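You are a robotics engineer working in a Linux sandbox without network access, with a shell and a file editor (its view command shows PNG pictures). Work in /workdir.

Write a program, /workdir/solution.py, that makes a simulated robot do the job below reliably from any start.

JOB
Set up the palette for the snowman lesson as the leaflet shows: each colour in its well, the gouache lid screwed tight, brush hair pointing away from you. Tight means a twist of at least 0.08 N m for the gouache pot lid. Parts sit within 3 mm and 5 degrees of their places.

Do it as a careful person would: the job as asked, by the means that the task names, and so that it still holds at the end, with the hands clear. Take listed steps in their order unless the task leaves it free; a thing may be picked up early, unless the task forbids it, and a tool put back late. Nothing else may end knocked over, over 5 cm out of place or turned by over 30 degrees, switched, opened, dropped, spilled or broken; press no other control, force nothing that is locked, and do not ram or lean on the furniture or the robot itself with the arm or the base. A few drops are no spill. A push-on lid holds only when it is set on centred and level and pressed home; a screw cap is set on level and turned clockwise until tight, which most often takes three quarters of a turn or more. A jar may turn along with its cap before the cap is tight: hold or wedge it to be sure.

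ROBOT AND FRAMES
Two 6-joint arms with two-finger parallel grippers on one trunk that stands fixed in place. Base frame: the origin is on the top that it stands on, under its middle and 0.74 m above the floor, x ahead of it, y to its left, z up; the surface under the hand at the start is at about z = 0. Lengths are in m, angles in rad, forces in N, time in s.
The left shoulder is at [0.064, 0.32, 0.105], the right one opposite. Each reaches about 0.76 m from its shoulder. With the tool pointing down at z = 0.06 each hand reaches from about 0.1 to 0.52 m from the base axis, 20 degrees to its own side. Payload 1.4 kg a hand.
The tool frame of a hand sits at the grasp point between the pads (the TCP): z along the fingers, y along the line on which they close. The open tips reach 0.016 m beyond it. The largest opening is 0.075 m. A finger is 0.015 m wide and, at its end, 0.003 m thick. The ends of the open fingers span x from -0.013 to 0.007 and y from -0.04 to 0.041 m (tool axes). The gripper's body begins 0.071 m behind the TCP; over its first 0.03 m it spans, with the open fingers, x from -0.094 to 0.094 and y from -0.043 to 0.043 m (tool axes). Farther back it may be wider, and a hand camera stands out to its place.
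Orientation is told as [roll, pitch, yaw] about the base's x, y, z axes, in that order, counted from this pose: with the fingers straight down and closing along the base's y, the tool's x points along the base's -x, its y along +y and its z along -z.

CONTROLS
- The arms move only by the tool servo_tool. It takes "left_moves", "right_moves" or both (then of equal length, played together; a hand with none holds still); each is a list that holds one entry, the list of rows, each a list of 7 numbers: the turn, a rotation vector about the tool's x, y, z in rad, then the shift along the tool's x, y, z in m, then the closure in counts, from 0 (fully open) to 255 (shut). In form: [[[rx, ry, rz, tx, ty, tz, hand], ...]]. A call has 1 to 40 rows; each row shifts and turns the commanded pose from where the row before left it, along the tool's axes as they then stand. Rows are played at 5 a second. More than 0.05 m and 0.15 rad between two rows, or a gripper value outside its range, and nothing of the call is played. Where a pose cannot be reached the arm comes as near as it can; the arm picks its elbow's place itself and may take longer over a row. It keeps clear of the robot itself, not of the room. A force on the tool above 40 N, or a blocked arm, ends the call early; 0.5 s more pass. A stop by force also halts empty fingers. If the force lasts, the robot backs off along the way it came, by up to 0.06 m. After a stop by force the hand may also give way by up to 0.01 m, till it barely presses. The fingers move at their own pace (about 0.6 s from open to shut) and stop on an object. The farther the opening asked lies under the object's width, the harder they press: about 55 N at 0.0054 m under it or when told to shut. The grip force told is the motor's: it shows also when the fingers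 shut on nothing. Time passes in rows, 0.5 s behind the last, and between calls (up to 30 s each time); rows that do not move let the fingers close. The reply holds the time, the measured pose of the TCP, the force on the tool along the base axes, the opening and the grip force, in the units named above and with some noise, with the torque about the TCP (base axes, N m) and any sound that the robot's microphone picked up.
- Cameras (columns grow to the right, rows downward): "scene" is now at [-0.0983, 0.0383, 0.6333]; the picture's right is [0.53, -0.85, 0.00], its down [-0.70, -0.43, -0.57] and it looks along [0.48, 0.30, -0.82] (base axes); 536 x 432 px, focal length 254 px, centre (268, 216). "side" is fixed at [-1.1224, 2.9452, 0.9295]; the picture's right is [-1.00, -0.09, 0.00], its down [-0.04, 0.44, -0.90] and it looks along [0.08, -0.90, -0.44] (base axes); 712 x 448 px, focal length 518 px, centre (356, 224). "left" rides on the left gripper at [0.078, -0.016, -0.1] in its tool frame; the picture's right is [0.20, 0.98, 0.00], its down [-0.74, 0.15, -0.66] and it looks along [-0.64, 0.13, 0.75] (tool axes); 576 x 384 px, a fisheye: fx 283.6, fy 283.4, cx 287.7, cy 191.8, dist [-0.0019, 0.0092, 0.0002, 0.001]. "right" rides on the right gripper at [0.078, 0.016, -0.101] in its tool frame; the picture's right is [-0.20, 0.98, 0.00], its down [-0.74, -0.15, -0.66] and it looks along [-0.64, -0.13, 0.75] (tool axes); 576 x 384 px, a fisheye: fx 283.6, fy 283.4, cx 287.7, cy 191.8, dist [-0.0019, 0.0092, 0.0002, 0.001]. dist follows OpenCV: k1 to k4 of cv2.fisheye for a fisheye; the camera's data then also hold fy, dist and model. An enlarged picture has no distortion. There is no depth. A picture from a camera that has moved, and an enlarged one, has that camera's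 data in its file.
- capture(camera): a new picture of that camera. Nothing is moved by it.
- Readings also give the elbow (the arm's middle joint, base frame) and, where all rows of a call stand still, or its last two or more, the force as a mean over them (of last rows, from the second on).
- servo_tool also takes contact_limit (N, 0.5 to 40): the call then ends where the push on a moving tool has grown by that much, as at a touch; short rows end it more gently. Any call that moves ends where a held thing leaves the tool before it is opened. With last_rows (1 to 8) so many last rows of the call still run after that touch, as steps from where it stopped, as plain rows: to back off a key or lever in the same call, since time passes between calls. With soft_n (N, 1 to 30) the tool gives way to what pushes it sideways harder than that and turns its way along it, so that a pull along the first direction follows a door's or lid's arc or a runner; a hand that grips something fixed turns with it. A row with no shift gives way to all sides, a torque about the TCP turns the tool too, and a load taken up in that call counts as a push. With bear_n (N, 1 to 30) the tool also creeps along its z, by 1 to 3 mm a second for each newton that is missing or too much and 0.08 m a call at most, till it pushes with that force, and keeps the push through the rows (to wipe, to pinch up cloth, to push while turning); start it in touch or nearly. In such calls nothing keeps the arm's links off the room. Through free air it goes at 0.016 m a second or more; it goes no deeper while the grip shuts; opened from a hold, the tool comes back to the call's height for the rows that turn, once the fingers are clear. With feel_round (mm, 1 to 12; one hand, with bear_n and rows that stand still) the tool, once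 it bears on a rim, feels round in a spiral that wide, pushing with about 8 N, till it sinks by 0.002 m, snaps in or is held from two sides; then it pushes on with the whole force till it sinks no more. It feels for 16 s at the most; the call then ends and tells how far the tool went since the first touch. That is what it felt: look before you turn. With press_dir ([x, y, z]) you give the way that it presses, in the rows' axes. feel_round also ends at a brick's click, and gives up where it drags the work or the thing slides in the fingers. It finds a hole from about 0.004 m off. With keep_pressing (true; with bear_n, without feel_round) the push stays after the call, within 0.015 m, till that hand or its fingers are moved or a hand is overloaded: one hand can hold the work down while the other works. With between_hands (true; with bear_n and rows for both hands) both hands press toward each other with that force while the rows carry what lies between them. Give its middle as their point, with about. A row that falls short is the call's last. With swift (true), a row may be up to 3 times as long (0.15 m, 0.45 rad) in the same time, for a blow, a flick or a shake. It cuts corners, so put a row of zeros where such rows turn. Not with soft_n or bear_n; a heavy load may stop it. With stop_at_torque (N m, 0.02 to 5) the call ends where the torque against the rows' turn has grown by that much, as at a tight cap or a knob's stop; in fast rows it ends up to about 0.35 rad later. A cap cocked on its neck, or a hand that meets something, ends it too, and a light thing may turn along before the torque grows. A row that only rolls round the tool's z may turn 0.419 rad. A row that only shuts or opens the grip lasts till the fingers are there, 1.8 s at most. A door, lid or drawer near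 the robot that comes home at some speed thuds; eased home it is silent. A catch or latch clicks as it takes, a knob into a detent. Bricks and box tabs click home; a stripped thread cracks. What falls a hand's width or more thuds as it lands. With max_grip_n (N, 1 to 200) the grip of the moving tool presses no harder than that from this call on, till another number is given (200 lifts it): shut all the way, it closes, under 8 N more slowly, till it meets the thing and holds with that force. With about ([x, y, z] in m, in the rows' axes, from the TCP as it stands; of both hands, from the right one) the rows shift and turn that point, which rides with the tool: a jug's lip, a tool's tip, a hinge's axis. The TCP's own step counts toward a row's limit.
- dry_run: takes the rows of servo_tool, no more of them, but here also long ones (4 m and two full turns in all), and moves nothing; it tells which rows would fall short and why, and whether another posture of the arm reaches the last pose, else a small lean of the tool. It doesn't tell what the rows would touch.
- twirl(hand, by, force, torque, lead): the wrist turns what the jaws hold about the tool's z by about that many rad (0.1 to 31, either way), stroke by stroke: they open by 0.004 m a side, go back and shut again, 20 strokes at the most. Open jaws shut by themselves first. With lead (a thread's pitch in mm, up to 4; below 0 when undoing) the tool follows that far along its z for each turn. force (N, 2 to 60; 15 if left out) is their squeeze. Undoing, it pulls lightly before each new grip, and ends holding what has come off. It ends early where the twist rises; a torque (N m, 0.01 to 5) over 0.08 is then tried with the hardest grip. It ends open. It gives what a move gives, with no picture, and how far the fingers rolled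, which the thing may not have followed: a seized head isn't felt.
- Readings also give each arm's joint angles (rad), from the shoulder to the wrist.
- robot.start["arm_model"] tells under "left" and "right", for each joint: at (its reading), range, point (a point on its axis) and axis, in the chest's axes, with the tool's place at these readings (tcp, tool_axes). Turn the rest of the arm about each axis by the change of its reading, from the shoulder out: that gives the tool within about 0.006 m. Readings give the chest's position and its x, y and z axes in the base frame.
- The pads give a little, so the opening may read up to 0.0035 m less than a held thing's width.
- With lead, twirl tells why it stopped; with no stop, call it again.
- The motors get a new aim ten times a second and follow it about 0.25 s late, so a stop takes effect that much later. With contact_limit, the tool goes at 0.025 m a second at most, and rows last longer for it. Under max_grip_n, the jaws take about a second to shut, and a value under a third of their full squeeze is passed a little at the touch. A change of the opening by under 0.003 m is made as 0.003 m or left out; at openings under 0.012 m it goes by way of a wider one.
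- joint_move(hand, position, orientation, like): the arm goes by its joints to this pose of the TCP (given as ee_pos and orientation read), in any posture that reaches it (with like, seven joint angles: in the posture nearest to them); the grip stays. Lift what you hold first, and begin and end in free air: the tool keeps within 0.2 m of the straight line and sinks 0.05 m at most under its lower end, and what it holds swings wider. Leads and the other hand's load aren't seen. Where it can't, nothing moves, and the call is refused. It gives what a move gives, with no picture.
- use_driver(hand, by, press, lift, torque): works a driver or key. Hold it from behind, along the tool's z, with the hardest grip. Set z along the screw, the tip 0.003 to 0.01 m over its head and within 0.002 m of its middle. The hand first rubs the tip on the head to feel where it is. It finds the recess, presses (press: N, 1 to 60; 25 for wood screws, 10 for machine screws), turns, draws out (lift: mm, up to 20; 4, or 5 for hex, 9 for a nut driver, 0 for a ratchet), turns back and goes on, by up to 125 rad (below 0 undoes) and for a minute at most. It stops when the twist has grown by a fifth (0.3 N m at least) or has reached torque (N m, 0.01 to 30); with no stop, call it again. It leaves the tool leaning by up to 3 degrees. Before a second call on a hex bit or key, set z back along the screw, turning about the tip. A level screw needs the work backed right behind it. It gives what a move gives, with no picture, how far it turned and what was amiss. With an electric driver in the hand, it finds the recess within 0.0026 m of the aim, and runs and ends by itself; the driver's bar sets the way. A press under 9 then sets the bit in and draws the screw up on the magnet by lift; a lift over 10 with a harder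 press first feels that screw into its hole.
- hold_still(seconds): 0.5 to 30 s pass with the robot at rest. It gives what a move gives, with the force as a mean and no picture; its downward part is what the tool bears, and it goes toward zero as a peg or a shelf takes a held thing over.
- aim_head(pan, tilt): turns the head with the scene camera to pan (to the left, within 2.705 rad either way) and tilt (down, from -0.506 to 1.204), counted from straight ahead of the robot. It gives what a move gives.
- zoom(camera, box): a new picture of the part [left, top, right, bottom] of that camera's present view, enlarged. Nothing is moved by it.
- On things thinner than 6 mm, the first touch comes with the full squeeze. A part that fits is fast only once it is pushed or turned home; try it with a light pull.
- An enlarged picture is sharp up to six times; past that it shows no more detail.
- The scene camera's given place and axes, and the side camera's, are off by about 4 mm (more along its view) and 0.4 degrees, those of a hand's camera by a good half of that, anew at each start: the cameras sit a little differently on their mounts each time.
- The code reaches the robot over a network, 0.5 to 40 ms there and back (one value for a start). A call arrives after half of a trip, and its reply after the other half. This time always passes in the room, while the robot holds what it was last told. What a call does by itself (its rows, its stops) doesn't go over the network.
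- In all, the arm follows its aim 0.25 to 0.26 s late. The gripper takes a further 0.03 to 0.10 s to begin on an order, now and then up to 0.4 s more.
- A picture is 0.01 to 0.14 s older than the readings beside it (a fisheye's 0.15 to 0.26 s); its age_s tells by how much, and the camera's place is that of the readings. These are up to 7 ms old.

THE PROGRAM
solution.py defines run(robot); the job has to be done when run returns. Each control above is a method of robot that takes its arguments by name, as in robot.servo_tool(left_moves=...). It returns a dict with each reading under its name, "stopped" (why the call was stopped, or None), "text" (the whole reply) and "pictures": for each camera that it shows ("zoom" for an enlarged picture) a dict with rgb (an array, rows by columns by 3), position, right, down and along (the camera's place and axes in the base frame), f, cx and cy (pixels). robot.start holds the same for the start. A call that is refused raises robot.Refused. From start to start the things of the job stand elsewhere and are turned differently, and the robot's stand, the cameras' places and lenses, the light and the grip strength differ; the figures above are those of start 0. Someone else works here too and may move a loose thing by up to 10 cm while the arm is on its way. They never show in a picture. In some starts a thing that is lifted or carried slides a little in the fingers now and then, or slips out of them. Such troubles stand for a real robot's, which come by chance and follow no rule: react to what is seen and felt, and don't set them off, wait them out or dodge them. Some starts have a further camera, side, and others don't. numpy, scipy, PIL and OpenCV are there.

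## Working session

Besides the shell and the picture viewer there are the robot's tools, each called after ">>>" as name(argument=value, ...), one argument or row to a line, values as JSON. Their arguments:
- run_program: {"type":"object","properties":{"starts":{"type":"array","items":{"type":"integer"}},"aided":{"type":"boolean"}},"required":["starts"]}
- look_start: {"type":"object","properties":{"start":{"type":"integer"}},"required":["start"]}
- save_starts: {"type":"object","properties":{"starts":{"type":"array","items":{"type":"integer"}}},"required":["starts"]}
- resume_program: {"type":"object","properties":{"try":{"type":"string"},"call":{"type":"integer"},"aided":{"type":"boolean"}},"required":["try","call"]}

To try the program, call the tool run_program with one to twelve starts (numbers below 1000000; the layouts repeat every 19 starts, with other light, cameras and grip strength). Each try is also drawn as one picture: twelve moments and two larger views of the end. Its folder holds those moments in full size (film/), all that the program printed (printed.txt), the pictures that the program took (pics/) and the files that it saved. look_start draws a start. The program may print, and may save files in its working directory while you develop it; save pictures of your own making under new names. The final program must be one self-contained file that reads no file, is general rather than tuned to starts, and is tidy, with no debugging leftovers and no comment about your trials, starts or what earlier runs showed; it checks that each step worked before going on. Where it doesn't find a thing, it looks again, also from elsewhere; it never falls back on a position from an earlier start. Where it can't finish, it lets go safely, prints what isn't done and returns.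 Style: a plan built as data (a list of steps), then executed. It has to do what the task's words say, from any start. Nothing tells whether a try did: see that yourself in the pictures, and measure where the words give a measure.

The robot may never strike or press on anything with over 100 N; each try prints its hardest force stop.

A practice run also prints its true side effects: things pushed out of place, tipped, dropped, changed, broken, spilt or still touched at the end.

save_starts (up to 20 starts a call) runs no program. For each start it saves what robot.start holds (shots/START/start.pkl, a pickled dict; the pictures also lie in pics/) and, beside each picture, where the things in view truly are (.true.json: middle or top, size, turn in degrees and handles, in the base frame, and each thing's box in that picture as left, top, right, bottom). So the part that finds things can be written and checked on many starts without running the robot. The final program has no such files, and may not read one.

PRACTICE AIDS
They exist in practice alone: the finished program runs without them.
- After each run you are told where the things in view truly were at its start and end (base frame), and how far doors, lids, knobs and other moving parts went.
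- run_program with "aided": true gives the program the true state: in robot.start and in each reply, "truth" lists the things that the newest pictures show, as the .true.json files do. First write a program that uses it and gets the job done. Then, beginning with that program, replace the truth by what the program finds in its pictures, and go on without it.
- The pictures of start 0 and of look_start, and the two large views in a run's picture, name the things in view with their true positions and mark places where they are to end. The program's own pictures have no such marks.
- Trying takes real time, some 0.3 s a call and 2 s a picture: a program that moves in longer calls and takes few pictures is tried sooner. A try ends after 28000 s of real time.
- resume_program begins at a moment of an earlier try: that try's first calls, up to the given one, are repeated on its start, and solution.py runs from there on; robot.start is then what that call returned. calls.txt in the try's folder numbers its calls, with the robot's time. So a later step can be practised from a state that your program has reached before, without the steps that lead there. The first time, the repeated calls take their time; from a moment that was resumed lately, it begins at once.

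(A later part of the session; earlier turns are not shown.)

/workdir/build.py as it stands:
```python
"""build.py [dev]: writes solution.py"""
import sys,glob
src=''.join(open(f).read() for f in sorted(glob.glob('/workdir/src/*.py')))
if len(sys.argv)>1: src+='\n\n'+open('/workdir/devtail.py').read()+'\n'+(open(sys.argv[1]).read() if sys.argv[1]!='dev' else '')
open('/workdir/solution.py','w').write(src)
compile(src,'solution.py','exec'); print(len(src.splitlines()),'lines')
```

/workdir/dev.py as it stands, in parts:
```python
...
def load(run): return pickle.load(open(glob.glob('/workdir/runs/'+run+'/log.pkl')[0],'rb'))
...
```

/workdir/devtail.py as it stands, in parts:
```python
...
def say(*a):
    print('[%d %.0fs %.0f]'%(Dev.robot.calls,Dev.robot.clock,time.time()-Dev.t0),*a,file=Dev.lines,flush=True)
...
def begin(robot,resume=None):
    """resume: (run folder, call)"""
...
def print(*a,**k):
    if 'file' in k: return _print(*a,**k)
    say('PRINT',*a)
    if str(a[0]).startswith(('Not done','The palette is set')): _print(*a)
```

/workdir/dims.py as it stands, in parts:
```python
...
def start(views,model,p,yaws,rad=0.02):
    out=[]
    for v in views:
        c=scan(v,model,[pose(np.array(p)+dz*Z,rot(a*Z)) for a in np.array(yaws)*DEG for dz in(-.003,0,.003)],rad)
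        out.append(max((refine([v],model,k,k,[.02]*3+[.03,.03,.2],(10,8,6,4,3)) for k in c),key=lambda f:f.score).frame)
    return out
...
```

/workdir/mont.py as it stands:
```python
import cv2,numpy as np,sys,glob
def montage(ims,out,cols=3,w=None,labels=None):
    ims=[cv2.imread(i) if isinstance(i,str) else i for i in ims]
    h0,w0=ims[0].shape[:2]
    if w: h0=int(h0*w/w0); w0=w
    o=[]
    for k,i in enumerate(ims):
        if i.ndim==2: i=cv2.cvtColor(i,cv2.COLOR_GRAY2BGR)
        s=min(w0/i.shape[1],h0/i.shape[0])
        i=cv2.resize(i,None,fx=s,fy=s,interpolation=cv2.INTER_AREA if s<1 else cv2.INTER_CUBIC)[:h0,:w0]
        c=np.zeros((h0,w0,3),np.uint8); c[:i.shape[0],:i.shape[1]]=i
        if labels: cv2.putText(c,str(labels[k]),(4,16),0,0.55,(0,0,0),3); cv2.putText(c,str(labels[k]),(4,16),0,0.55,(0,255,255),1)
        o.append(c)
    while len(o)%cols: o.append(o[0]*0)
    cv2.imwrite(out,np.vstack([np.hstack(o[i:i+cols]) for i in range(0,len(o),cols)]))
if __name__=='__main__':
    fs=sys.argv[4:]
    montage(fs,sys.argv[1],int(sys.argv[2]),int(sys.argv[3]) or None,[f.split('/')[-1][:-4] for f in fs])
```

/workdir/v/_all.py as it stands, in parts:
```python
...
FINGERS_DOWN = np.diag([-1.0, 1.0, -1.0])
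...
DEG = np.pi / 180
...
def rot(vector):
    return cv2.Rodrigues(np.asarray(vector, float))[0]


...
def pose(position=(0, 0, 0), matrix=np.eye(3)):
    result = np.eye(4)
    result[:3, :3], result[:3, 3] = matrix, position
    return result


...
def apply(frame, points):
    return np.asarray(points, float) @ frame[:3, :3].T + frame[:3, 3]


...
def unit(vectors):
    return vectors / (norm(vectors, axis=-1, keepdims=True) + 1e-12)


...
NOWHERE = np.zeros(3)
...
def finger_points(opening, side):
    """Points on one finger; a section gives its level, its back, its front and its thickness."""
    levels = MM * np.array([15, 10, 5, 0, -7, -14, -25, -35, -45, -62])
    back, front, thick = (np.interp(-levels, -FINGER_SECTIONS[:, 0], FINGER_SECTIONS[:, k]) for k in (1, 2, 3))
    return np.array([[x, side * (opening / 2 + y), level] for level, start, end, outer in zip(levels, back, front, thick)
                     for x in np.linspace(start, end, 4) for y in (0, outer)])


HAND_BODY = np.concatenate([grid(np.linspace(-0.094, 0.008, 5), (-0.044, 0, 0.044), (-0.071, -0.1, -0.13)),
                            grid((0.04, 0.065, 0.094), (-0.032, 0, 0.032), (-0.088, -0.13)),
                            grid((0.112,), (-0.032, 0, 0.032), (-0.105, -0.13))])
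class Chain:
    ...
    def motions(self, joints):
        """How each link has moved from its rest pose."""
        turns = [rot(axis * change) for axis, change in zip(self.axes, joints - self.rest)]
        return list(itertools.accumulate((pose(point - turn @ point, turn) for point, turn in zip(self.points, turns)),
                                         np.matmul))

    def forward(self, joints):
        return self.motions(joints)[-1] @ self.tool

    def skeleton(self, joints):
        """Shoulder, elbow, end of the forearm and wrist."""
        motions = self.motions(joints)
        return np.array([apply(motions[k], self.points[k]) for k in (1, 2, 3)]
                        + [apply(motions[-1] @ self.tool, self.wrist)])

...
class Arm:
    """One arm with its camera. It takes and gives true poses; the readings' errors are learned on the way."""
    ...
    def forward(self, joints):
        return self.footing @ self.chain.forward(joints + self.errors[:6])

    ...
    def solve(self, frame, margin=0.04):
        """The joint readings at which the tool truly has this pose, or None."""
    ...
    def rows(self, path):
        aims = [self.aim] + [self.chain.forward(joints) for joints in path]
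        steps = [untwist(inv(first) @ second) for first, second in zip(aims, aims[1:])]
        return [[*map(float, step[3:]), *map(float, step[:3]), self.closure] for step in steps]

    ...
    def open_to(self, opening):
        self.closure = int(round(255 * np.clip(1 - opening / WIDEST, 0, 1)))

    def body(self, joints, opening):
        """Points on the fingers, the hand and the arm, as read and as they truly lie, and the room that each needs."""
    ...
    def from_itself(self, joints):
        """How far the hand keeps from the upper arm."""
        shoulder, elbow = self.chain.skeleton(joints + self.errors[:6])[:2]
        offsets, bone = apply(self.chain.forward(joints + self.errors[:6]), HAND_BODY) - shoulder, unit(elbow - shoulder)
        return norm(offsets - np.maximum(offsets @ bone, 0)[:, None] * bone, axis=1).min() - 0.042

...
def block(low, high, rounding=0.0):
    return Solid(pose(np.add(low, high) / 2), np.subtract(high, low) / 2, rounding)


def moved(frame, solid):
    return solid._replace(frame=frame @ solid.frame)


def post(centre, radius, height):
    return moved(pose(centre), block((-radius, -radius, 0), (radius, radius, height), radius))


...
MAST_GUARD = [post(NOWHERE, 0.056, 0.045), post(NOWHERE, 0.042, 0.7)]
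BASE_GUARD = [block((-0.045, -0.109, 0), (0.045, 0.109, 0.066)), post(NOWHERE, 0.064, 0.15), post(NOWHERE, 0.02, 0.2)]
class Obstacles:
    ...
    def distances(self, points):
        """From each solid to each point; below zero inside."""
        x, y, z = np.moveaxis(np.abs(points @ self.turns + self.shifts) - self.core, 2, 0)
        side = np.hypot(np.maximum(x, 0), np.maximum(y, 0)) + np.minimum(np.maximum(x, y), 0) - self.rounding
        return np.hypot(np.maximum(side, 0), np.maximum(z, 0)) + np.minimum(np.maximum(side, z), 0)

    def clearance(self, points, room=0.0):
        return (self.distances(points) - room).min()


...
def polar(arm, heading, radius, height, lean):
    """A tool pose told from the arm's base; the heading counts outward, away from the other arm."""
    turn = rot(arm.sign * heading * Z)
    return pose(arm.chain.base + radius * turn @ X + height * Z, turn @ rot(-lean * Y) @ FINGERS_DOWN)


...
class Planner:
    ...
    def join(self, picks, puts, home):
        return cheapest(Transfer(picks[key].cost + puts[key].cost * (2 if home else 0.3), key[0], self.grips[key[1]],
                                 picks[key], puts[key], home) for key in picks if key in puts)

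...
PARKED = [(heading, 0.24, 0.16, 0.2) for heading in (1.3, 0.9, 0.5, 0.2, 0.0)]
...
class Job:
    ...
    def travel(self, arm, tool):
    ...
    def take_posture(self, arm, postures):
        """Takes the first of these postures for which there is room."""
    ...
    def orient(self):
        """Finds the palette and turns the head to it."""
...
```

```bash
cd /workdir && grep -h "CONFIRMED.*brush" runs/020_start*/trace.txt | cut -c1-130; echo; for r in "3 392 428" "7 240 246" "15 20 27" "8 186 200" "0 276 290"; do set -- $r; echo "== $1"; awk -v a=$2 -v b=$3 '{c=substr($1,2)+0} c>=a&&c<=b' runs/020_start$1/trace.txt | grep -v "CHECKP\|learn\|PRINT" | cut -c1-165; done
```

```text
[485 791s 1345] CONFIRMED wash brush 0.81 (0.0 -0.7 -0.0 | 0.0 -0.0 0.3) TRUE rel home [-1.  0. -0.] yaw 0.0 tilt 0
[504 821s 1386] NOT CONFIRMED round brush 0.84 (3.1 0.0 -0.1 | 0.0 0.0 -0.7) 
[507 825s 1391] NOT CONFIRMED round brush 0.86 (3.9 -0.3 0.1 | 0.0 -0.0 -0.5) 
[525 843s 1420] CONFIRMED round brush 0.85 (-1.0 0.9 0.1 | -0.0 -0.1 -0.2) 
[446 712s 1209] CONFIRMED wash brush 0.81 (-0.9 -1.0 -0.0 | 0.0 -0.0 0.0) TRUE rel home [-2.  0. -0.] yaw 0.0 tilt 0
[465 742s 1248] NOT CONFIRMED round brush 0.87 (2.7 0.3 -0.0 | 0.0 -0.0 -0.2) TRUE rel home [-9.  0. 34.] yaw 0.0 tilt 0
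[468 745s 1253] NOT CONFIRMED round brush 0.88 (3.5 0.2 0.1 | -0.0 -0.0 -0.2) TRUE rel home [-9.  0. 34.] yaw 0.0 tilt 0
[486 764s 1280] CONFIRMED round brush 0.90 (0.9 0.2 0.1 | -0.0 -0.0 -0.3) TRUE rel home [-9.  0. 34.] yaw 0.0 tilt 0
[541 983s 1477] NOT CONFIRMED wash brush 0.81 (-3.4 -0.6 -0.0 | -0.0 -0.0 -0.4) TRUE rel home [-4. -1. -0.] yaw 0.0 tilt 0
[545 994s 1489] NOT CONFIRMED wash brush 0.91 (-2.9 -0.6 0.0 | 0.0 -0.0 -0.7) TRUE rel home [-4. -1. -0.] yaw 0.0 tilt 0
[563 1012s 1518] CONFIRMED wash brush 0.90 (0.2 -0.8 0.1 | 0.0 -0.1 0.1) TRUE rel home [-1. -1. -0.] yaw 0.0 tilt 0
[583 1043s 1558] NOT CONFIRMED round brush 0.86 (4.6 1.0 0.1 | -0.0 -0.0 0.5) 
[587 1054s 1568] NOT CONFIRMED round brush 0.85 (5.4 0.8 0.1 | -0.0 -0.0 0.2) 
[605 1072s 1594] CONFIRMED round brush 0.87 (0.9 -1.0 0.1 | -0.0 -0.1 -0.1) 
[586 1112s 1778] CONFIRMED wash brush 0.73 (-0.3 -0.0 -0.0 | -0.0 -0.0 -0.8) TRUE rel home [-1.  0. -0.] yaw -1.0 tilt 0
[605 1139s 1817] CONFIRMED round brush 0.87 (1.4 -1.0 0.1 | 0.0 -0.0 -0.1) 
[504 901s 1402] CONFIRMED wash brush 0.75 (1.6 -1.0 -0.1 | -0.0 0.0 -0.0) TRUE rel home [ 1. -1. -0.] yaw 0.0 tilt 0
[523 928s 1443] NOT CONFIRMED round brush 0.85 (2.5 -1.0 0.0 | 0.0 -0.0 0.1) 
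[527 939s 1455] NOT CONFIRMED round brush 0.88 (2.8 -0.7 0.1 | -0.0 -0.0 -0.1) 
[545 958s 1486] CONFIRMED round brush 0.83 (1.9 -0.4 0.1 | 0.0 -0.1 -0.3) 
[545 986s 1574] CONFIRMED wash brush 0.81 (0.2 -0.6 0.1 | -0.0 -0.0 -0.7) TRUE rel home [-1.  0. -0.] yaw -1.0 tilt 0
[564 1013s 1616] NOT CONFIRMED round brush 0.86 (2.5 -0.1 0.1 | -0.0 -0.1 0.2) 
[567 1016s 1621] NOT CONFIRMED round brush 0.91 (3.1 -0.3 0.1 | 0.0 -0.0 0.2) 
[585 1036s 1652] CONFIRMED round brush 0.86 (-0.2 -0.3 0.1 | -0.0 -0.1 0.3) 
[461 759s 1294] CONFIRMED wash brush 0.74 (0.3 -0.3 -0.1 | 0.0 0.0 -0.2) TRUE rel home [ 0.  0. -0.] yaw 0.0 tilt 0
[497 815s 1357] CONFIRMED round brush 0.92 (1.4 -0.9 -0.0 | -0.0 -0.0 -0.2) 
[747 1626s 2697] CONFIRMED wash brush 0.78 (0.3 0.7 -0.0 | -0.0 -0.0 -0.1) TRUE rel home [-1.  1. -0.] yaw 0.0 tilt 0
[766 1653s 2727] CONFIRMED round brush 0.89 (1.7 -0.3 0.1 | -0.0 -0.0 -0.4) 

== 3
[394 682s 1122] palette 0.97 seen 0.17 (-0.5 0.3 0.2 | -0.1 -0.2 0.1)
[394 682s 1122] CONFIRMED mixing dish 0.92 (0.3 -0.1 -0.1 | 0.0 0.3 -0.1) TRUE rel home [0.  0.  0.5] yaw -90.0 tilt 0
[394 682s 1122] STEP put the mixing dish in its place done
[394 682s 1134] plan gouache pot left cost 2.2 slant 4/10 open 52 home False skew 12 to (144.3 8.5 0.0 | 0.0 0.0 180.0)
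[396 696s 1144] TROUBLE in travel : the left arm was stopped on its way: out of reach
[397 697s 1153] plan gouache pot left cost 2.4 slant 16/10 open 52 home False skew 12 to (144.3 8.5 0.0 | 0.0 0.0 0.0)
[399 711s 1164] examine gouache pot moved [1.  1.3 0.8] 1.0 deg tilt 15.8 z 6.8 score 0.84 ERR [0.8 2.3 0.9]
[402 716s 1167]    miss [-1.7 -1.6  8. ] [-0.2  0.2  0.2] F [0.4, 0.2, -0.3]  
[402 716s 1167] TROUBLE in grasp : the fingers met something on the way to the gouache pot
[403 718s 1178] plan gouache pot left cost 2.6 slant 11/10 open 71 home False skew 27 to (144.3 8.5 0.0 | -0.0 -0.0 -90.0)
[405 727s 1185] examine gouache pot moved [-2.3 -0.7 -1.4] 0.7 deg tilt 15.3 z 5.4 score 0.85 ERR [-1.5  1.7 -0.4]
[408 732s 1190]    miss [ 0.5 -1.4  0.6] [-0.2 -0.2 -0.1] F [-0.3, 0.9, 0.4]  
[410 737s 1196] picked gouache pot w 38.2 16.5
[411 737s 1198] TROUBLE in inspect_load : the gouache pot is not to be seen in the fingers
[414 748s 1210] head palette 1.00 (354.6 -110.8 23.0 | 0.0 0.0 0.2)
[424 748s 1245] surveyed; missing [] doubtful [] tilted []
[425 748s 1266] head palette 1.00 (354.6 -110.8 23.0 | 0.0 0.0 0.2)
[426 748s 1268] TROUBLE in inspect_load : the gouache pot is not to be seen in the fingers
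[427 748s 1271] TROUBLE in inspect_load : the gouache pot is not to be seen in the fingers
[427 748s 1271] UNLOAD gouache pot
== 7
[242 356s 677] palette 0.81 seen 0.20 (-1.5 -1.5 -0.3 | 0.0 0.2 -0.0)
[242 356s 677] CONFIRMED red pan 0.77 (-0.0 -0.4 0.4 | -0.1 -0.6 -0.3) TRUE rel home [ 0. -1.  0.] yaw -90.0 tilt 0
[242 356s 677] STEP put the red pan in its place done
[242 356s 682] plan rose pan left cost 2.0 slant 9/10 open 48 home True skew 24 to (282.4 130.0 14.0 | 0.0 0.0 90.1)
[243 365s 688] TROUBLE in travel : the left arm was stopped on its way: out of reach
[244 366s 694] plan rose pan left cost 2.8 slant 14/10 open 54 home True skew 34 to (282.4 130.0 14.0 | 0.0 0.0 0.1)
[245 376s 702] TROUBLE in travel : the left arm was stopped on its way: out of reach
[246 377s 707] plan rose pan left cost 3.0 slant 9/10 open 48 home True skew 24 to (282.4 130.0 14.0 | 0.0 0.0 90.1)
== 15
[20 56s 251] palette 0.97 seen 0.84 (0.0 11.8 -0.4 | 1.9 -0.2 2.3)
[22 60s 255] palette 0.95 seen 0.80 (0.1 -0.4 0.1 | 0.1 -0.3 -0.1)
[24 63s 261] palette 0.96 seen 0.77 (-2.1 -0.5 -0.6 | 0.2 0.4 -0.3)
[25 69s 265] TROUBLE in travel : the left arm was stopped on its way: out of reach
[26 71s 278] plan leaf green pan left cost 3.1 slant 13/20 open 57 home False skew 17 to (146.1 -35.5 0.0 | -0.0 -0.0 -150.0)
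== 8
[186 341s 679] palette 0.80 seen 0.19 (0.9 -0.9 -0.2 | 0.0 0.4 -0.1)
[186 341s 679] CONFIRMED turquoise pan 0.88 (-0.6 -0.0 1.2 | 0.4 -0.6 0.5) TRUE rel home [0. 0. 0.] yaw -180.0 tilt 0
[186 341s 679] STEP put the turquoise pan in its place done
[186 341s 686] plan cobalt pan left cost 2.6 slant 7/10 open 57 home False skew 24 to (142.8 -44.9 0.0 | 0.0 0.0 30.0)
[189 359s 701] examine cobalt pan moved [-1.6  4.6  0.2] 7.5 deg tilt 16.2 z 6.9 score 0.97 ERR [-2.4  2.6  1.5]
[192 365s 705]    miss [0.1 0.1 0.2] [ 0.1  0.1 -0.2] F [0.1, 0.0, 0.5]  
[194 369s 710] picked cobalt pan w 36.8 16.4
[195 369s 711] TROUBLE in inspect_load : the cobalt pan is not to be seen in the fingers
[197 370s 715] TROUBLE in inspect_load : the cobalt pan is not to be seen in the fingers
[198 370s 717] TROUBLE in inspect_load : the cobalt pan is not to be seen in the fingers
[198 370s 717] UNLOAD cobalt pan
[200 378s 725]    miss [-0.1  1.7  6.8] [-0.1  0.   0.1] F [0.9, -0.9, 0.1] STOP TRUE rel home [-282.   76.  -11.] yaw 21.0 tilt 10
== 0
[277 441s 867] plan rose pan left cost 0.9 slant 10/10 open 41 home True skew 0 to (279.6 234.0 14.0 | 0.0 0.0 -0.2)
[279 445s 873] examine rose pan moved [ 1.2 -1.6  0.6] 0.5 deg tilt 0.1 z 2.9 score 0.98 ERR [-1.6 -0.4  2.9]
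[282 448s 876]    miss [-5.2  4.9 42.4] [-0.   0.1  0.1] F [-0.5, -0.6, 0.4] STOP 
[282 448s 876] TROUBLE in grasp : the fingers met something on the way to the rose pan
[283 450s 884] plan rose pan left cost 1.5 slant 12/0 open 45 home True skew 12 to (279.6 234.0 14.0 | 0.0 0.0 -0.2)
[285 459s 893] examine rose pan moved [-1.9 -0.8  0.2] 1.4 deg tilt 1.3 z 3.2 score 0.93 ERR [-3.5 -1.2  3.2]
[288 464s 898]    miss [ 0.1 -0.3  0.7] [-0.2  0.2  0. ] F [-0.6, -0.1, 1.3]  
[290 468s 903] picked rose pan w 34.8 16.4
```

```bash
cd /workdir && cat > t62.py <<'EOF'
import pickle,sys,re
import numpy as np
for a in sys.argv[1:]:
    run,cs=a.split(':'); log=pickle.load(open('runs/%s/log.pkl'%run,'rb'))
    for c,n,k,r in log:
        if str(c) in cs.split(','):
            side='left' if 'left_moves' in k else 'right'
            print(run,c,n,{a:(len(b[0]) if 'moves' in a else b) for a,b in k.items()},r[side+'_ee_pos'],r[side+'_joint angles'])
            print('    ',' | '.join(l for l in r['text'].splitlines() if not re.match(r'(left|right)_|clock|chest|head|picture',l))[:330])
EOF
python t62.py 020_start3:395,396,402 020_start7:243,245 020_start15:25 020_start0:282 020_start14:363,369,409,415,437; awk '{c=substr($1,2)+0} c>=356&&c<=462' runs/020_start14/trace.txt | grep -v "CHECKP\|learn\|PRINT\|head pal" | cut -c1-165
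```

```text
020_start3 395 servo_tool {'right_moves': 16} [0.1018, -0.5486, 0.1627] [-1.368, -0.148, 0.0, 1.801, 1.218, 1.597, -0.101]
     right joints allow a turn about the tool's z of: [2.269, -2.094]
020_start3 396 servo_tool {'left_moves': 11} [0.1722, 0.2587, 0.0892] [-0.103, -0.579, 0.0, 2.391, 1.33, 1.487, 1.094]
     left hand out of reach, approached as far as the arm can: row 10 (row 10: the arm would meet the robot's body; short by 0.014 m and 0.017 rad) | left joints allow a turn about the tool's z of: [1.396, 0.0]
020_start3 402 servo_tool {'left_moves': 8, 'contact_limit': 8} [0.163, 0.2469, 0.0478] [1.065, -0.333, 0.0, 2.494, 1.168, 1.78, -0.766]
     left joints allow a turn about the tool's z of: [0.175, -0.349]
020_start7 243 servo_tool {'left_moves': 16} [0.1726, 0.3407, 0.0782] [-0.806, -0.452, 0.0, 2.393, 1.262, 1.422, 0.719]
     left hand out of reach, approached as far as the arm can: row 15 (row 15: the arm would meet the robot's body; short by 0.004 m and 0.052 rad) | left joints allow a turn about the tool's z of: [0.873, 0.0]
020_start7 245 servo_tool {'left_moves': 25} [0.172, 0.3452, 0.0817] [-0.405, -0.562, 0.0, 2.377, 1.351, 1.299, -1.466]
     left hand out of reach, approached as far as the arm can: row 23 (row 23: the arm would meet the robot's body; short by 0.003 m and 0.035 rad) | left joints allow a turn about the tool's z of: [0.0, -1.222]
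020_start15 25 servo_tool {'left_moves': 26} [0.1745, 0.2771, 0.0782] [0.291, -0.457, 0.0, 2.351, 1.396, 1.894, 1.525]
     left hand out of reach, approached as far as the arm can: row 25 (row 25: the arm would meet the robot's body; short by 0.005 m and 0.052 rad) | left joints allow a turn about the tool's z of: [1.571, -0.175]
020_start0 282 servo_tool {'left_moves': 12, 'contact_limit': 8} [0.0807, 0.4325, 0.0734] [-1.653, -0.29, 0.0, 2.302, 1.237, 1.538, 0.628]
     left hand out of reach, approached as far as the arm can: row 2 (row 2: the arm would meet the robot's body; short by 0.004 m and 0.0 rad) | left joints allow a turn about the tool's z of: [2.967, -1.396]
020_start14 363 servo_tool {'left_moves': 11, 'contact_limit': 8} [0.036, 0.161, 0.0682] [1.658, -0.194, 0.0, 2.255, 1.253, 1.681, 0.75]
     left hand out of reach, approached as far as the arm can: row 2 (row 2: the arm would meet the robot's body; short by 0.003 m and 0.0 rad) | left joints allow a turn about the tool's z of: [0.349, 0.0]
020_start14 369 servo_tool {'left_moves': 11, 'contact_limit': 8} [0.0362, 0.1609, 0.0686] [1.653, -0.195, 0.0, 2.253, 1.253, 1.677, 0.747]
     left hand out of reach, approached as far as the arm can: row 2 (row 2: the arm would meet the robot's body; short by 0.004 m and 0.0 rad) | left joints allow a turn about the tool's z of: [0.349, 0.0]
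020_start14 409 servo_tool {'left_moves': 32} [0.077, 0.152, 0.0761] [0.99, -0.03, 0.0, 2.215, 1.307, 1.29, 0.524]
     left joints allow a turn about the tool's z of: [2.793, -1.396] | stops so far: 1 | stopped in row 32 (left hand): the arm was blocked (arm near the robot's body); the commanded pose is now the measured one
020_start14 415 servo_tool {'left_moves': 11, 'contact_limit': 8} [0.0403, 0.1613, 0.0744] [1.473, -0.476, 0.0, 2.379, 1.199, 1.595, 1.007]
     left hand out of reach, approached as far as the arm can: row 2 (row 2: the arm would meet the robot's body; short by 0.005 m and 0.0 rad) | left joints allow a turn about the tool's z of: [1.222, -0.873] | stops so far: 1
020_start14 437 servo_tool {'left_moves': 11, 'contact_limit': 8} [0.0408, 0.1558, 0.073] [1.831, -0.532, 0.0, 2.403, 1.283, 1.426, -1.782]
     left joints allow a turn about the tool's z of: [0.175, -4.189] | stops so far: 1 | stopped in row 3 (left hand): the force on the tool changed by as much as was asked (hand on the robot's body); the commanded pose now lies on the row's line, as far along as the tool got
[357 602s 1032] palette 0.87 seen 0.18 (-0.2 0.7 0.2 | -0.0 0.0 -0.1)
[357 602s 1032] CONFIRMED mixing dish 0.90 (-0.4 -0.9 -0.1 | 0.5 0.2 -0.1) TRUE rel home [-1.   1.   0.5] yaw -90.0 tilt 0
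[357 602s 1032] STEP put the mixing dish in its place done
[357 602s 1042] plan gouache pot left cost 3.3 slant 10/0 open 63 home False skew 38 to (133.9 6.2 0.0 | 0.0 0.0 0.0)
[360 619s 1057] examine gouache pot moved [0.1 1.7 2.4] 3.1 deg tilt 1.0 z 0.5 score 0.73 ERR [0.6 2.7 0.5]
[363 622s 1061]    miss [-4.6 -6.9 37. ] [-0.  -0.3 -0. ] F [-0.2, -0.8, -0.3] STOP 
[363 622s 1061] TROUBLE in grasp : the fingers met something on the way to the gouache pot
[364 624s 1071] plan gouache pot left cost 3.4 slant 28/10 open 62 home False skew 27 to (133.9 6.2 0.0 | 0.0 0.0 180.0)
[364 624s 1071] TROUBLE in travel : the left arm has no free way
[364 624s 1079] plan gouache pot left cost 4.3 slant 13/0 open 63 home False skew 38 to (133.9 6.2 0.0 | 0.0 0.0 0.0)
[366 642s 1094] examine gouache pot moved [ 0.1  0.1 -0. ] 0.2 deg tilt 1.1 z 0.5 score 0.76 ERR [0.7 2.9 0.5]
[369 645s 1097]    miss [-4.5 -7.1 37.5] [-0.1 -0.  -0. ] F [-0.1, -1.2, -0.5] STOP 
[369 645s 1097] TROUBLE in grasp : the fingers met something on the way to the gouache pot
[383 658s 1165] surveyed; missing [] doubtful [] tilted []
[384 658s 1193] plan gouache pot left cost 4.4 slant 28/10 open 62 home False skew 27 to (133.9 6.2 0.0 | 0.0 0.0 180.0)
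[387 708s 1209] examine gouache pot moved [-3.1  1.4  1.7] 2.4 deg tilt 1.4 z 2.2 score 0.70 ERR [-2.5  4.2  2.2]
[390 714s 1213]    miss [0.3 1.2 0.5] [ 0.1  0.1 -0.2] F [1.3, -1.0, 1.8]  
[392 718s 1218]    STOPPED stopped in row 5 (left hand): the held thing left the tool; the commanded pose is now the measured one
[392 718s 1218] TROUBLE in pick : the gouache pot has slipped out of the fingers
[407 732s 1240] surveyed; missing [] doubtful [] tilted []
[407 732s 1241] plan gouache pot left cost 2.4 slant 29/30 open 43 home False skew 0 to (133.9 6.2 0.0 | 0.0 0.0 120.0)
[409 748s 1252]    STOPPED stopped in row 32 (left hand): the arm was blocked (arm near the robot's body); the commanded pose is now the measured one
[409 748s 1252] TROUBLE in travel : the left arm was stopped on its way: stopped in row 32 (left hand): the arm was blocked (arm near the robot's body); the commande
[410 749s 1268] plan gouache pot left cost 2.3 slant 2/0 open 43 home False skew 0 to (133.9 6.2 0.0 | 0.0 0.0 0.0)
[412 762s 1278] examine gouache pot moved [-1.  -0.3  3.7] 1.5 deg tilt 0.9 z 3.2 score 0.67 ERR [-0.7  0.4  3.2]
[415 765s 1281]    miss [-0.4  1.1 39.6] [ 0.  -0.1 -0. ] F [-0.4, 0.0, 0.3] STOP 
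[415 765s 1281] TROUBLE in grasp : the fingers met something on the way to the gouache pot
[429 776s 1324] surveyed; missing [] doubtful [] tilted []
[430 776s 1341] plan gouache pot left cost 1.6 slant 9/10 open 43 home False skew 0 to (133.9 6.2 0.0 | 0.0 0.0 180.0)
[434 820s 1353] examine gouache pot moved [-0.1  1.1 -2.6] 1.0 deg tilt 0.8 z 0.6 score 0.80 ERR [-0.9  1.5  0.6]
[434 820s 1364] plan gouache pot left cost 2.3 slant 10/10 open 43 home False skew 0 to (133.9 6.2 0.0 | 0.0 0.0 180.0)
[437 834s 1374]    miss [ 6.1 -4.3 38.6] [-0.3 -0.1 -0.2] F [1.2, -0.3, 0.4] STOP 
[437 834s 1374] TROUBLE in grasp : the fingers met something on the way to the gouache pot
[438 836s 1387] plan gouache pot left cost 2.6 slant 12/0 open 61 home False skew 27 to (133.9 6.2 0.0 | 0.0 0.0 90.0)
[440 849s 1397] examine gouache pot moved [1.2 1.2 1.7] 0.8 deg tilt 0.4 z 2.4 score 0.71 ERR [0.4 2.7 2.4]
[443 854s 1401]    miss [-0.1  1.  -0.3] [ 0.2  0.1 -0.1] F [0.6, -0.4, 0.8]  
[445 858s 1406] picked gouache pot w 35.5 16.4
[446 858s 1408] load 0.70/0.72 change (tool axes) [-10.6   0.8   3.7] [ -0.1 -25.1  -0.8] y 0.7 w 35.5 TRUE rel home [-257.  440.   33.] yaw -132.0 tilt 33
[446 858s 1409] plan gouache pot left cost 1.0 slant 12/25 open 36 home False skew 0 to (133.9 6.2 0.0 | -0.0 -0.0 -150.0)
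[448 866s 1422] load 0.71/0.77 change (tool axes) [-0.6 -2.1 -2.1] [ 0.3 -3.5  1.4] y -1.0 w 35.5 TRUE rel home [-142.  283.   41.] yaw 29.0 tilt 3
[450 871s 1427]    miss [ 0.7  0.2 -0.3] [ 0.2 -0.3 -0. ] F [0.9, -0.6, 0.0]  TRUE rel home [-153.  277.   -8.] yaw 30.0 tilt 1
[451 873s 1430]    miss [-0.7 -1.   9.2] [-0.2  0.3  0. ] F [-0.2, 0.0, 1.1] STOP TRUE rel home [-154.  276.  -14.] yaw 30.0 tilt 1
[454 876s 1434] plan gouache pot right cost 0.0 slant 0/0 open 52 home True skew 0 to (289.5 -270.4 14.0 | 0.0 0.0 0.1)
[457 888s 1446] examine gouache pot moved [ 0.4  2.5 -0.3] 1.3 deg tilt 0.2 z -0.3 score 0.68 ERR [-1.4  2.5 -0.3]
[460 893s 1451]    miss [ 0.2  0.6 -0.5] [ 0.  -0.1 -0.2] F [0.0, -0.4, 0.7]  
[462 896s 1456] picked gouache pot w 35.5 16.6
```

```bash
cd /workdir && grep -l dry_run *.py; head -50 x5.py; head -30 t34.py; head -c 1500 runs/017_start13/printed.txt
```

```text
x5.py
import re
def run(robot):
    job=begin(robot); out=[]
    try:
        job.orient(); arm=job.arms[0]
        job.take_posture(job.arms[1],PARKED)
        for op in (.041,.075):
          arm.open_to(op)
          for heading in (1.57,.8,0):
            job.travel(arm,polar(arm,heading,.22,.12,0))
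            for z in (.025,.06,.1):
                res=[]
                for spin in np.arange(-1.8,1.81,.3):
                    radii=np.linspace(.19,.07,31)
                    path=[arm.solve(polar(arm,heading,r,z,0)@turned(spin*Z),0) for r in radii]
                    n=next((k for k,j in enumerate(path) if j is None),len(path)); path=path[:n]
                    lead=[arm.joints+s*(path[0]-arm.joints) for s in np.linspace(0,1,9)[1:-1]]
                    t=robot.dry_run(left_moves=[arm.rows(lead+path)])['text']
                    m=re.search(r'row ([\d, ]+)\(row (\d+): ([^;]*)',t)
                    res.append('%3.0f%s'%(radii[max(0,int(m[2])-8)]*1e3,'' if 'body' in m[3] else '*') if m else ' ok')
                say(op,heading,z,' '.join(res))
    except Exception: say(traceback.format_exc())
from dev import *
import re
class R: start=pickle.load(open('runs/016_start4/start.pkl','rb'))
arm=Arm(R,'left'); edge=[]
for run,op in(('016_start4',.041),('015_start4',.075)):
  for path,t in pickle.load(open('runs/%s/dry.pkl'%run,'rb')):
    m=re.search(r'\(row (\d+): ([^;]*); short by ([\d.]+) m and ([\d.]+)',t)
    if m and 'body' in m[2]: edge.append((path[int(m[1])-1],op,run))
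for l in open('runs/017_start13/trace.txt'):
    w=l.split(']')[1].split(); op,h,z=map(float,w[:3])
    for spin,r in zip(np.arange(-1.8,1.81,.3),w[3:]): edge.append((arm.solve(polar(arm,h,int(r)/1e3,z,0)@turned(spin*Z),0),op,'017'))
B=[arm.body(j,op) for j,op,_ in edge]; tag=np.array([e[2] for e in edge])
for solids in ([block((-.045,-.109,0),(.045,.109,.066)),post(NOWHERE,.064,.15)],[block((-.045,-.109,0),(.045,.109,.066)),post(NOWHERE,.064,.15),post(NOWHERE,.02,.2)],[block((-.045,-.109,0),(.045,.109,.066)),post(NOWHERE,.066,.16),post(NOWHERE,.03,.2)]):
    O=Obstacles([moved(pose(arm.chain.base),s) for s in solids]+[moved(pose((.06,-.3,0)),s) for s in solids]+MAST)
    c=np.array([O.clearance(*b) for b in B])*1e3
    for t in set(tag): print(t,np.percentile(c[tag==t],[5,25,50,75,90,97,100]).round(0))
    print()
for k in np.argsort(-c)[:10]: print(tag[k],c[k].round(),edge[k][0].round(2),six(arm.forward(edge[k][0])),O.distances(B[k][0]).min(1).argmin())
```

```bash
cd /workdir && cat > x7.py <<'EOF'
import re
def run(robot):
    job=begin(robot); out=[]
    try:
        job.orient(); seed=int(abs(robot.start['left_ee_pos'][0])*1e4); rng=np.random.default_rng(seed)
        for arm in job.arms: job.take_posture(arm,PARKED)
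        for arm in job.arms:
          for op in (.045,.075):
            arm.open_to(op); job.travel(arm,polar(arm,0,.26,.16,0.2)); n=0; t0=time.time()
            while n<330 and time.time()-t0<170:
                mast=rng.random()<.2
                point=arm.chain.base+rot(rng.uniform(-2.1,2.1)*Z)@X*rng.uniform(.05,.13)
                if mast: point=rot(rng.uniform(-2.1,2.1)*Z)@X*rng.uniform(.02,.08)
                out_=unit((point-(0 if mast else arm.chain.base))*[1,1,0]); point[2]=rng.uniform(.012,.09)
                tilt=rot(rng.uniform(0,6.3)*Z)@X*rng.uniform(0,1)**1.3*50*DEG
                tool=pose(point,rot(tilt)@rot(rng.uniform(0,6.3)*Z)@FINGERS_DOWN)
                way=unit(out_+rng.uniform(0,1)**2*Z*(.15-point[2])/.13)
                path=[arm.solve(pose(d*way)@tool,0.01) for d in np.linspace(.128,0,33)]
                m=next((k for k,j in enumerate(path) if j is None),len(path)); path=path[:m]
                if m<8: continue
                g=[job.desk.guard.clearance(*arm.body(j,op)[::2]) for j in (path[0],path[-1])]
                if g[0]<.005 or min(g[1],arm.from_itself(path[-1]))>.015: continue
                lead=[arm.joints+s*(path[0]-arm.joints) for s in np.linspace(0,1,9)[1:-1]]
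                try: t=robot.dry_run(**{arm.side+'_moves':[arm.rows(lead+path)]})['text']
                except robot.Refused as e: t='REFUSED '+str(e)
                out.append((arm.side,op,np.array(path),t)); n+=1
            job.take_posture(arm,PARKED)
    except Exception: say(traceback.format_exc())
    pickle.dump(out,open('dry.pkl','wb')); say(len(out))
EOF
python build.py x7.py
```

```text
2272 lines
```

>>> run_program(
  starts=[2,5,7],
)

```text
start 2: the program ran to its end; ended at 84 s after 1327 calls; force stops 0; side effects: none; picture: runs/021_start2/film.png
truly, at the start (base frame, m): ochre paint pan middle [0.426, 0.247, 0.02], turned -107.0 degrees; orange paint pan middle [0.122, 0.015, 0.011], turned 77.0 degrees; lemon paint pan middle [0.493, 0.334, 0.02], turned 50.0 degrees; leaf green paint pan middle [0.266, 0.22, 0.02], turned 83.0 degrees; turquoise paint pan middle [0.509, 0.134, 0.02], turned 141.0 degrees; cobalt paint pan middle [0.273, 0.168, 0.02], turned 87.0 degrees; violet paint pan middle [0.334, 0.219, 0.02], turned -105.0 degrees; grey paint pan middle [0.526, 0.207, 0.019], turned -45.0 degrees; sienna paint pan middle [0.224, 0.162, 0.02], turned -89.0 degrees; red paint pan middle [0.419, 0.135, 0.02], turned -94.0 degrees; rose paint pan middle [0.209, 0.052, 0.02], turned -164.0 degrees; black paint pan middle [0.357, 0.346, 0.017], turned -93.0 degrees; mixing dish middle [0.3, -0.385, 0.02], turned 0.0 degrees; steel dipper middle [0.508, -0.43, 0.032], turned 66.0 degrees; square gouache pot middle [0.081, 0.109, 0.023], turned -48.0 degrees; teal wash brush middle [0.349, -0.475, 0.029], turned 0.0 degrees
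truly, at the end (base frame, m): ochre paint pan middle [0.426, 0.247, 0.02], turned -107.0 degrees; orange paint pan middle [0.122, 0.015, 0.011], turned 77.0 degrees; lemon paint pan middle [0.493, 0.334, 0.02], turned 50.0 degrees; leaf green paint pan middle [0.266, 0.22, 0.02], turned 83.0 degrees; turquoise paint pan middle [0.509, 0.134, 0.02], turned 141.0 degrees; cobalt paint pan middle [0.273, 0.168, 0.02], turned 87.0 degrees; violet paint pan middle [0.334, 0.219, 0.02], turned -105.0 degrees; grey paint pan middle [0.526, 0.207, 0.019], turned -45.0 degrees; sienna paint pan middle [0.224, 0.162, 0.02], turned -89.0 degrees; red paint pan middle [0.419, 0.135, 0.02], turned -94.0 degrees; rose paint pan middle [0.209, 0.052, 0.02], turned -164.0 degrees; black paint pan middle [0.357, 0.346, 0.017], turned -93.0 degrees; mixing dish middle [0.3, -0.385, 0.02], turned 0.0 degrees; steel dipper middle [0.508, -0.43, 0.032], turned 66.0 degrees; square gouache pot middle [0.081, 0.109, 0.023], turned -48.0 degrees; teal wash brush middle [0.349, -0.475, 0.029], turned 0.0 degrees

start 5: the program ran to its end; ended at 59 s after 1332 calls; force stops 0; side effects: none; picture: runs/021_start5/film.png
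truly, at the start (base frame, m): ochre paint pan middle [0.416, 0.045, 0.02], turned -153.0 degrees; orange paint pan middle [0.1, -0.013, 0.011], turned -179.0 degrees; lemon paint pan middle [0.385, 0.234, 0.02], turned 69.0 degrees; leaf green paint pan middle [0.21, -0.047, 0.02], turned 140.0 degrees; turquoise paint pan middle [0.508, 0.245, 0.016], turned 0.0 degrees; cobalt paint pan middle [0.195, -0.129, 0.02], turned 76.0 degrees; violet paint pan middle [0.314, 0.046, 0.02], turned 30.0 degrees; grey paint pan middle [0.512, 0.097, 0.02], turned 36.0 degrees; sienna paint pan middle [0.339, 0.159, 0.02], turned -121.0 degrees; red paint pan middle [0.503, 0.033, 0.02], turned -163.0 degrees; rose paint pan middle [0.195, 0.107, 0.02], turned 98.0 degrees; black paint pan middle [0.419, 0.171, 0.02], turned -86.0 degrees; mixing dish middle [0.3, -0.485, 0.02], turned 0.0 degrees; steel dipper middle [0.49, -0.491, 0.032], turned 106.0 degrees; square gouache pot middle [0.029, 0.133, 0.023], turned 163.0 degrees; teal wash brush middle [0.349, -0.575, 0.029], turned 0.0 degrees
truly, at the end (base frame, m): ochre paint pan middle [0.416, 0.045, 0.02], turned -153.0 degrees; orange paint pan middle [0.1, -0.013, 0.011], turned -179.0 degrees; lemon paint pan middle [0.385, 0.234, 0.02], turned 69.0 degrees; leaf green paint pan middle [0.21, -0.047, 0.02], turned 140.0 degrees; turquoise paint pan middle [0.508, 0.245, 0.016], turned 0.0 degrees; cobalt paint pan middle [0.195, -0.129, 0.02], turned 76.0 degrees; violet paint pan middle [0.314, 0.046, 0.02], turned 30.0 degrees; grey paint pan middle [0.512, 0.097, 0.02], turned 36.0 degrees; sienna paint pan middle [0.339, 0.159, 0.02], turned -121.0 degrees; red paint pan middle [0.503, 0.033, 0.02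], turned -163.0 degrees; rose paint pan middle [0.195, 0.107, 0.02], turned 98.0 degrees; black paint pan middle [0.419, 0.171, 0.02], turned -86.0 degrees; mixing dish middle [0.3, -0.485, 0.02], turned 0.0 degrees; steel dipper middle [0.49, -0.491, 0.032], turned 106.0 degrees; square gouache pot middle [0.029, 0.133, 0.023], turned 163.0 degrees; teal wash brush middle [0.349, -0.575, 0.029], turned 0.0 degrees

start 7: the program ran to its end; ended at 88 s after 1325 calls; force stops 0; side effects: none; picture: runs/021_start7/film.png
truly, at the start (base frame, m): ochre paint pan middle [0.468, 0.495, 0.02], turned -26.0 degrees; orange paint pan middle [0.182, 0.233, 0.02], turned 22.0 degrees; lemon paint pan middle [0.492, 0.612, 0.02], turned 85.0 degrees; leaf green paint pan middle [0.282, 0.553, 0.02], turned 137.0 degrees; turquoise paint pan middle [0.486, 0.435, 0.02], turned -95.0 degrees; cobalt paint pan middle [0.145, 0.384, 0.011], turned 136.0 degrees; violet paint pan middle [0.358, 0.425, 0.02], turned -79.0 degrees; grey paint pan middle [0.36, 0.614, 0.02], turned 116.0 degrees; sienna paint pan middle [0.046, 0.506, 0.011], turned 138.0 degrees; red paint pan middle [0.419, 0.435, 0.02], turned -94.0 degrees; rose paint pan middle [0.17, 0.324, 0.017], turned 3.0 degrees; black paint pan middle [0.433, 0.601, 0.02], turned 96.0 degrees; mixing dish middle [0.3, -0.085, 0.02], turned 0.0 degrees; steel dipper middle [0.449, -0.068, 0.032], turned -111.0 degrees; square gouache pot middle [0.168, 0.444, 0.029], turned 116.0 degrees; teal wash brush middle [0.349, -0.175, 0.029], turned 0.0 degrees
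truly, at the end (base frame, m): ochre paint pan middle [0.468, 0.495, 0.02], turned -26.0 degrees; orange paint pan middle [0.182, 0.233, 0.02], turned 22.0 degrees; lemon paint pan middle [0.492, 0.612, 0.02], turned 85.0 degrees; leaf green paint pan middle [0.282, 0.553, 0.02], turned 137.0 degrees; turquoise paint pan middle [0.486, 0.435, 0.02], turned -95.0 degrees; cobalt paint pan middle [0.145, 0.384, 0.011], turned 136.0 degrees; violet paint pan middle [0.358, 0.425, 0.02], turned -79.0 degrees; grey paint pan middle [0.36, 0.614, 0.02], turned 116.0 degrees; sienna paint pan middle [0.046, 0.506, 0.011], turned 138.0 degrees; red paint pan middle [0.419, 0.435, 0.02], turned -94.0 degrees; rose paint pan middle [0.17, 0.324, 0.017], turned 3.0 degrees; black paint pan middle [0.433, 0.601, 0.02], turned 96.0 degrees; mixing dish middle [0.3, -0.085, 0.02], turned 0.0 degrees; steel dipper middle [0.449, -0.068, 0.032], turned -111.0 degrees; square gouache pot middle [0.168, 0.444, 0.029], turned 116.0 degrees; teal wash brush middle [0.349, -0.175, 0.029], turned 0.0 degrees
```

```bash
cd /workdir && export OMP_NUM_THREADS=1 && cat > t63.py <<'EOF'
from dev import *
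import re,collections
def load():
    E=[];F=[]; kinds=collections.Counter()
    for run in('021_start2','021_start5','021_start7'):
        class R: start=pickle.load(open('runs/%s/start.pkl'%run,'rb'))
        arms={s:Arm(R,s) for s in('left','right')}
        for side,op,path,t in pickle.load(open('runs/%s/dry.pkl'%run,'rb')):
            m=re.search(r'\(row (\d+): ([^;]*); short by ([\d.]+) m and ([\d.]+)',t); a=arms[side]
            if not m: kinds['ok' if 'REFUSED' not in t else t[:60]]+=1; F.append((a,op,path[-1])) if 'REFUSED' not in t else 0; continue
            k=int(m[1])-8
            kinds[m[2]+(' early' if k<1 else '')]+=1
            if k>=1 and 'body' in m[2]:
                s=min(float(m[3])/.004,2); E.append((a,op,path[k]+s*(path[k-1]-path[k]),float(m[3])))
    return E,F,kinds
if __name__=='__main__':
    E,F,kinds=load(); print(kinds,len(E),len(F)); print(collections.Counter(e[3] for e in E).most_common(6))
    a0=E[0][0]; print(a0.chain.points-a0.chain.base, a0.chain.links)
    guard=Obstacles(MAST_GUARD+[moved(pose((.06,y,0)),s) for y in(.3,-.3) for s in BASE_GUARD])
    for S in(E,F):
        c=np.array([(guard.clearance(*e[0].body(e[2],e[1])[::2]),e[0].from_itself(e[2])) for e in S])*1e3
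        print(np.percentile(c[:,0],[1,5,25,50,75,90,95,99]).round(0),np.percentile(c.min(1),[1,5,25,50,75,90,95,99]).round(0))
EOF
python t63.py
```

```text
Counter({"the arm would meet the robot's body": 3325, 'ok': 546, "the arm would meet the robot's body early": 77}) 3325 546
[(0.004, 1519), (0.005, 580), (0.006, 533), (0.003, 411), (0.007, 281), (0.008, 1)]
[[ 0.      0.      0.0641]
 [ 0.02   -0.0001  0.105 ]
 [ 0.1308 -0.0006  0.3447]
 [ 0.3821 -0.0018  0.3665]
 [ 0.4218 -0.0019  0.2926]
 [ 0.3824 -0.0018  0.2572]] [ 0.2397    +0.11080113j  0.0218    +0.25130286j -0.07400714+0.00020429j]
[-46. -33. -14.  -8.  -3.   0.   2.   5.] [-46. -36. -17.  -9.  -4.  -0.   2.   4.]
[-49. -39. -15.  -5.   2.   8.  11.  22.] [-49. -40. -19.  -8.   0.   7.  10.  13.]
```

```bash
cd /workdir && export OMP_NUM_THREADS=1 && cat > t64.py <<'EOF'
from t63 import *
import t63
E=[];F=[]
for run in('021_start2','021_start5','021_start7'):
    class R: start=pickle.load(open('runs/%s/start.pkl'%run,'rb'))
    arms={s:Arm(R,s) for s in('left','right')}
    for side,op,path,t in pickle.load(open('runs/%s/dry.pkl'%run,'rb')):
        m=re.search(r'\(row (\d+): ([^;]*); short by ([\d.]+) m and ([\d.]+)',t); a=arms[side]
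        k=int(m[1])-8 if m else len(path)
        if k<1: continue
        j=(path[k]+path[k-1])/2 if m else path[-1]
        M=a.chain.motions(j); S=np.diag([1,a.sign,1,1.]); B=pose(-a.chain.base)
        mir=lambda T:S@B@T@S
        (E if m else F).append(dict(side=side,op=op,j=j,tool=mir(a.chain.forward(j)),links=[mir(m_@pose(a.chain.base)) for m_ in M],bones=(a.chain.skeleton(j)-a.chain.base)*[1,a.sign,1]))
pickle.dump((E,F),open('v/guard.pkl','wb'))
print(a.chain.rest,a.chain.limits,a.chain.axes)
groups={'tip':lambda op:np.concatenate([finger_points(op,s) for s in(1,-1)])[np.concatenate([finger_points(op,s) for s in(1,-1)])[:,2]>-.02],
 'fing':lambda op:np.concatenate([finger_points(op,s) for s in(1,-1)])[np.concatenate([finger_points(op,s) for s in(1,-1)])[:,2]<=-.02],
 'body':lambda op:HAND_BODY[:45],'cam':lambda op:HAND_BODY[45:]}
solids={'plate':block((-.036,-.1,0),(.036,.1,.058)),'post':post(NOWHERE,.045,.14),'mast':post((-.06,-.3,0),.03,.7),'foot':post((-.06,-.3,0),.045,.04),'other':block((-.036,-.7,0),(.036,-.5,.058))}
O=Obstacles(list(solids.values())); stat=collections.defaultdict(list)
for e in E:
    best=[]
    for g,f in groups.items():
        P=apply(e['tool'],f(e['op'])); d=O.distances(P).min(1)
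        best+=[(x,g,n) for x,n in zip(d,solids)]
        s,el=e['bones'][:2]; u=unit(el-s); o=P-s; best.append((norm(o-np.maximum(o@u,0)[:,None]*u,axis=1).min()-.035,g,'upper'))
    for g,P in(('fore',np.linspace(e['bones'][1],e['bones'][2],9)),('wrist',np.linspace(e['bones'][2],e['bones'][3],3))):
        best+=[(x-.035,g,n) for x,n in zip(O.distances(P).min(1),solids)]
    x,g,n=min(best); stat[g,n].append(x*1e3)
for k,v in sorted(stat.items(),key=lambda kv:-len(kv[1])): print(k,len(v),np.percentile(v,[2,10,25,50,75,90,98]).round(0))
EOF
python t64.py
```

```text
[0.00454 0.43947 1.26955 1.44147 1.56765 0.00611] [[-2.58309  3.01942]
 [-1.53589  2.05949]
 [ 0.03491  3.05433]
 [-1.53589  1.53589]
 [ 0.03491  3.10669]
 [-2.05949  2.05949]] [[ 0.          0.          1.        ]
 [-0.00449995  0.99998988  0.        ]
 [-0.00449995  0.99998988  0.        ]
 [-0.00449995  0.99998988  0.        ]
 [-0.99995027 -0.00449978  0.00889956]
 [-0.0088996   0.00319986 -0.99995528]]
('cam', 'upper') 839 [-32. -25. -15.  -9.  -3.   3.   8.]
('tip', 'plate') 782 [-5. -2.  0.  4.  7. 10. 13.]
('fing', 'upper') 660 [ 7.  9. 11. 13. 15. 16. 18.]
('fing', 'plate') 254 [-3. -1.  2.  5.  9. 11. 15.]
('fing', 'post') 147 [ 0.  5.  8. 10. 12. 14. 15.]
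('cam', 'post') 144 [-26. -22.  -7.   2.   6.   8.  11.]
('fing', 'mast') 116 [-25. -20. -14.  -6.   3.   8.  25.]
('body', 'post') 81 [-11.  -3.   2.   6.  12.  15.  17.]
('cam', 'mast') 75 [-27. -25. -21. -17.  -9.  -0.   6.]
('body', 'upper') 65 [-13.  -4.   1.   8.  14.  17.  18.]
('body', 'mast') 57 [-26. -23. -19. -10.  -2.   8.  24.]
('tip', 'foot') 26 [-3.  5.  6.  7.  9.  9. 10.]
('tip', 'upper') 24 [ 7.  9. 10. 12. 13. 13. 14.]
('body', 'plate') 12 [-14. -10.  -3.   4.   8.  11.  12.]
('fore', 'mast') 11 [-30. -27. -19. -15.  -2.   0.   8.]
('tip', 'post') 11 [ 0.  3.  6.  8. 10. 11. 11.]
('cam', 'plate') 8 [-16. -14. -10.  -1.   1.   3.   6.]
('tip', 'mast') 7 [-0.  0.  0.  1.  2.  2.  2.]
('fing', 'foot') 4 [10. 11. 11. 13. 20. 27. 31.]
('wrist', 'mast') 2 [-35. -33. -28. -21. -14.  -9.  -7.]
```

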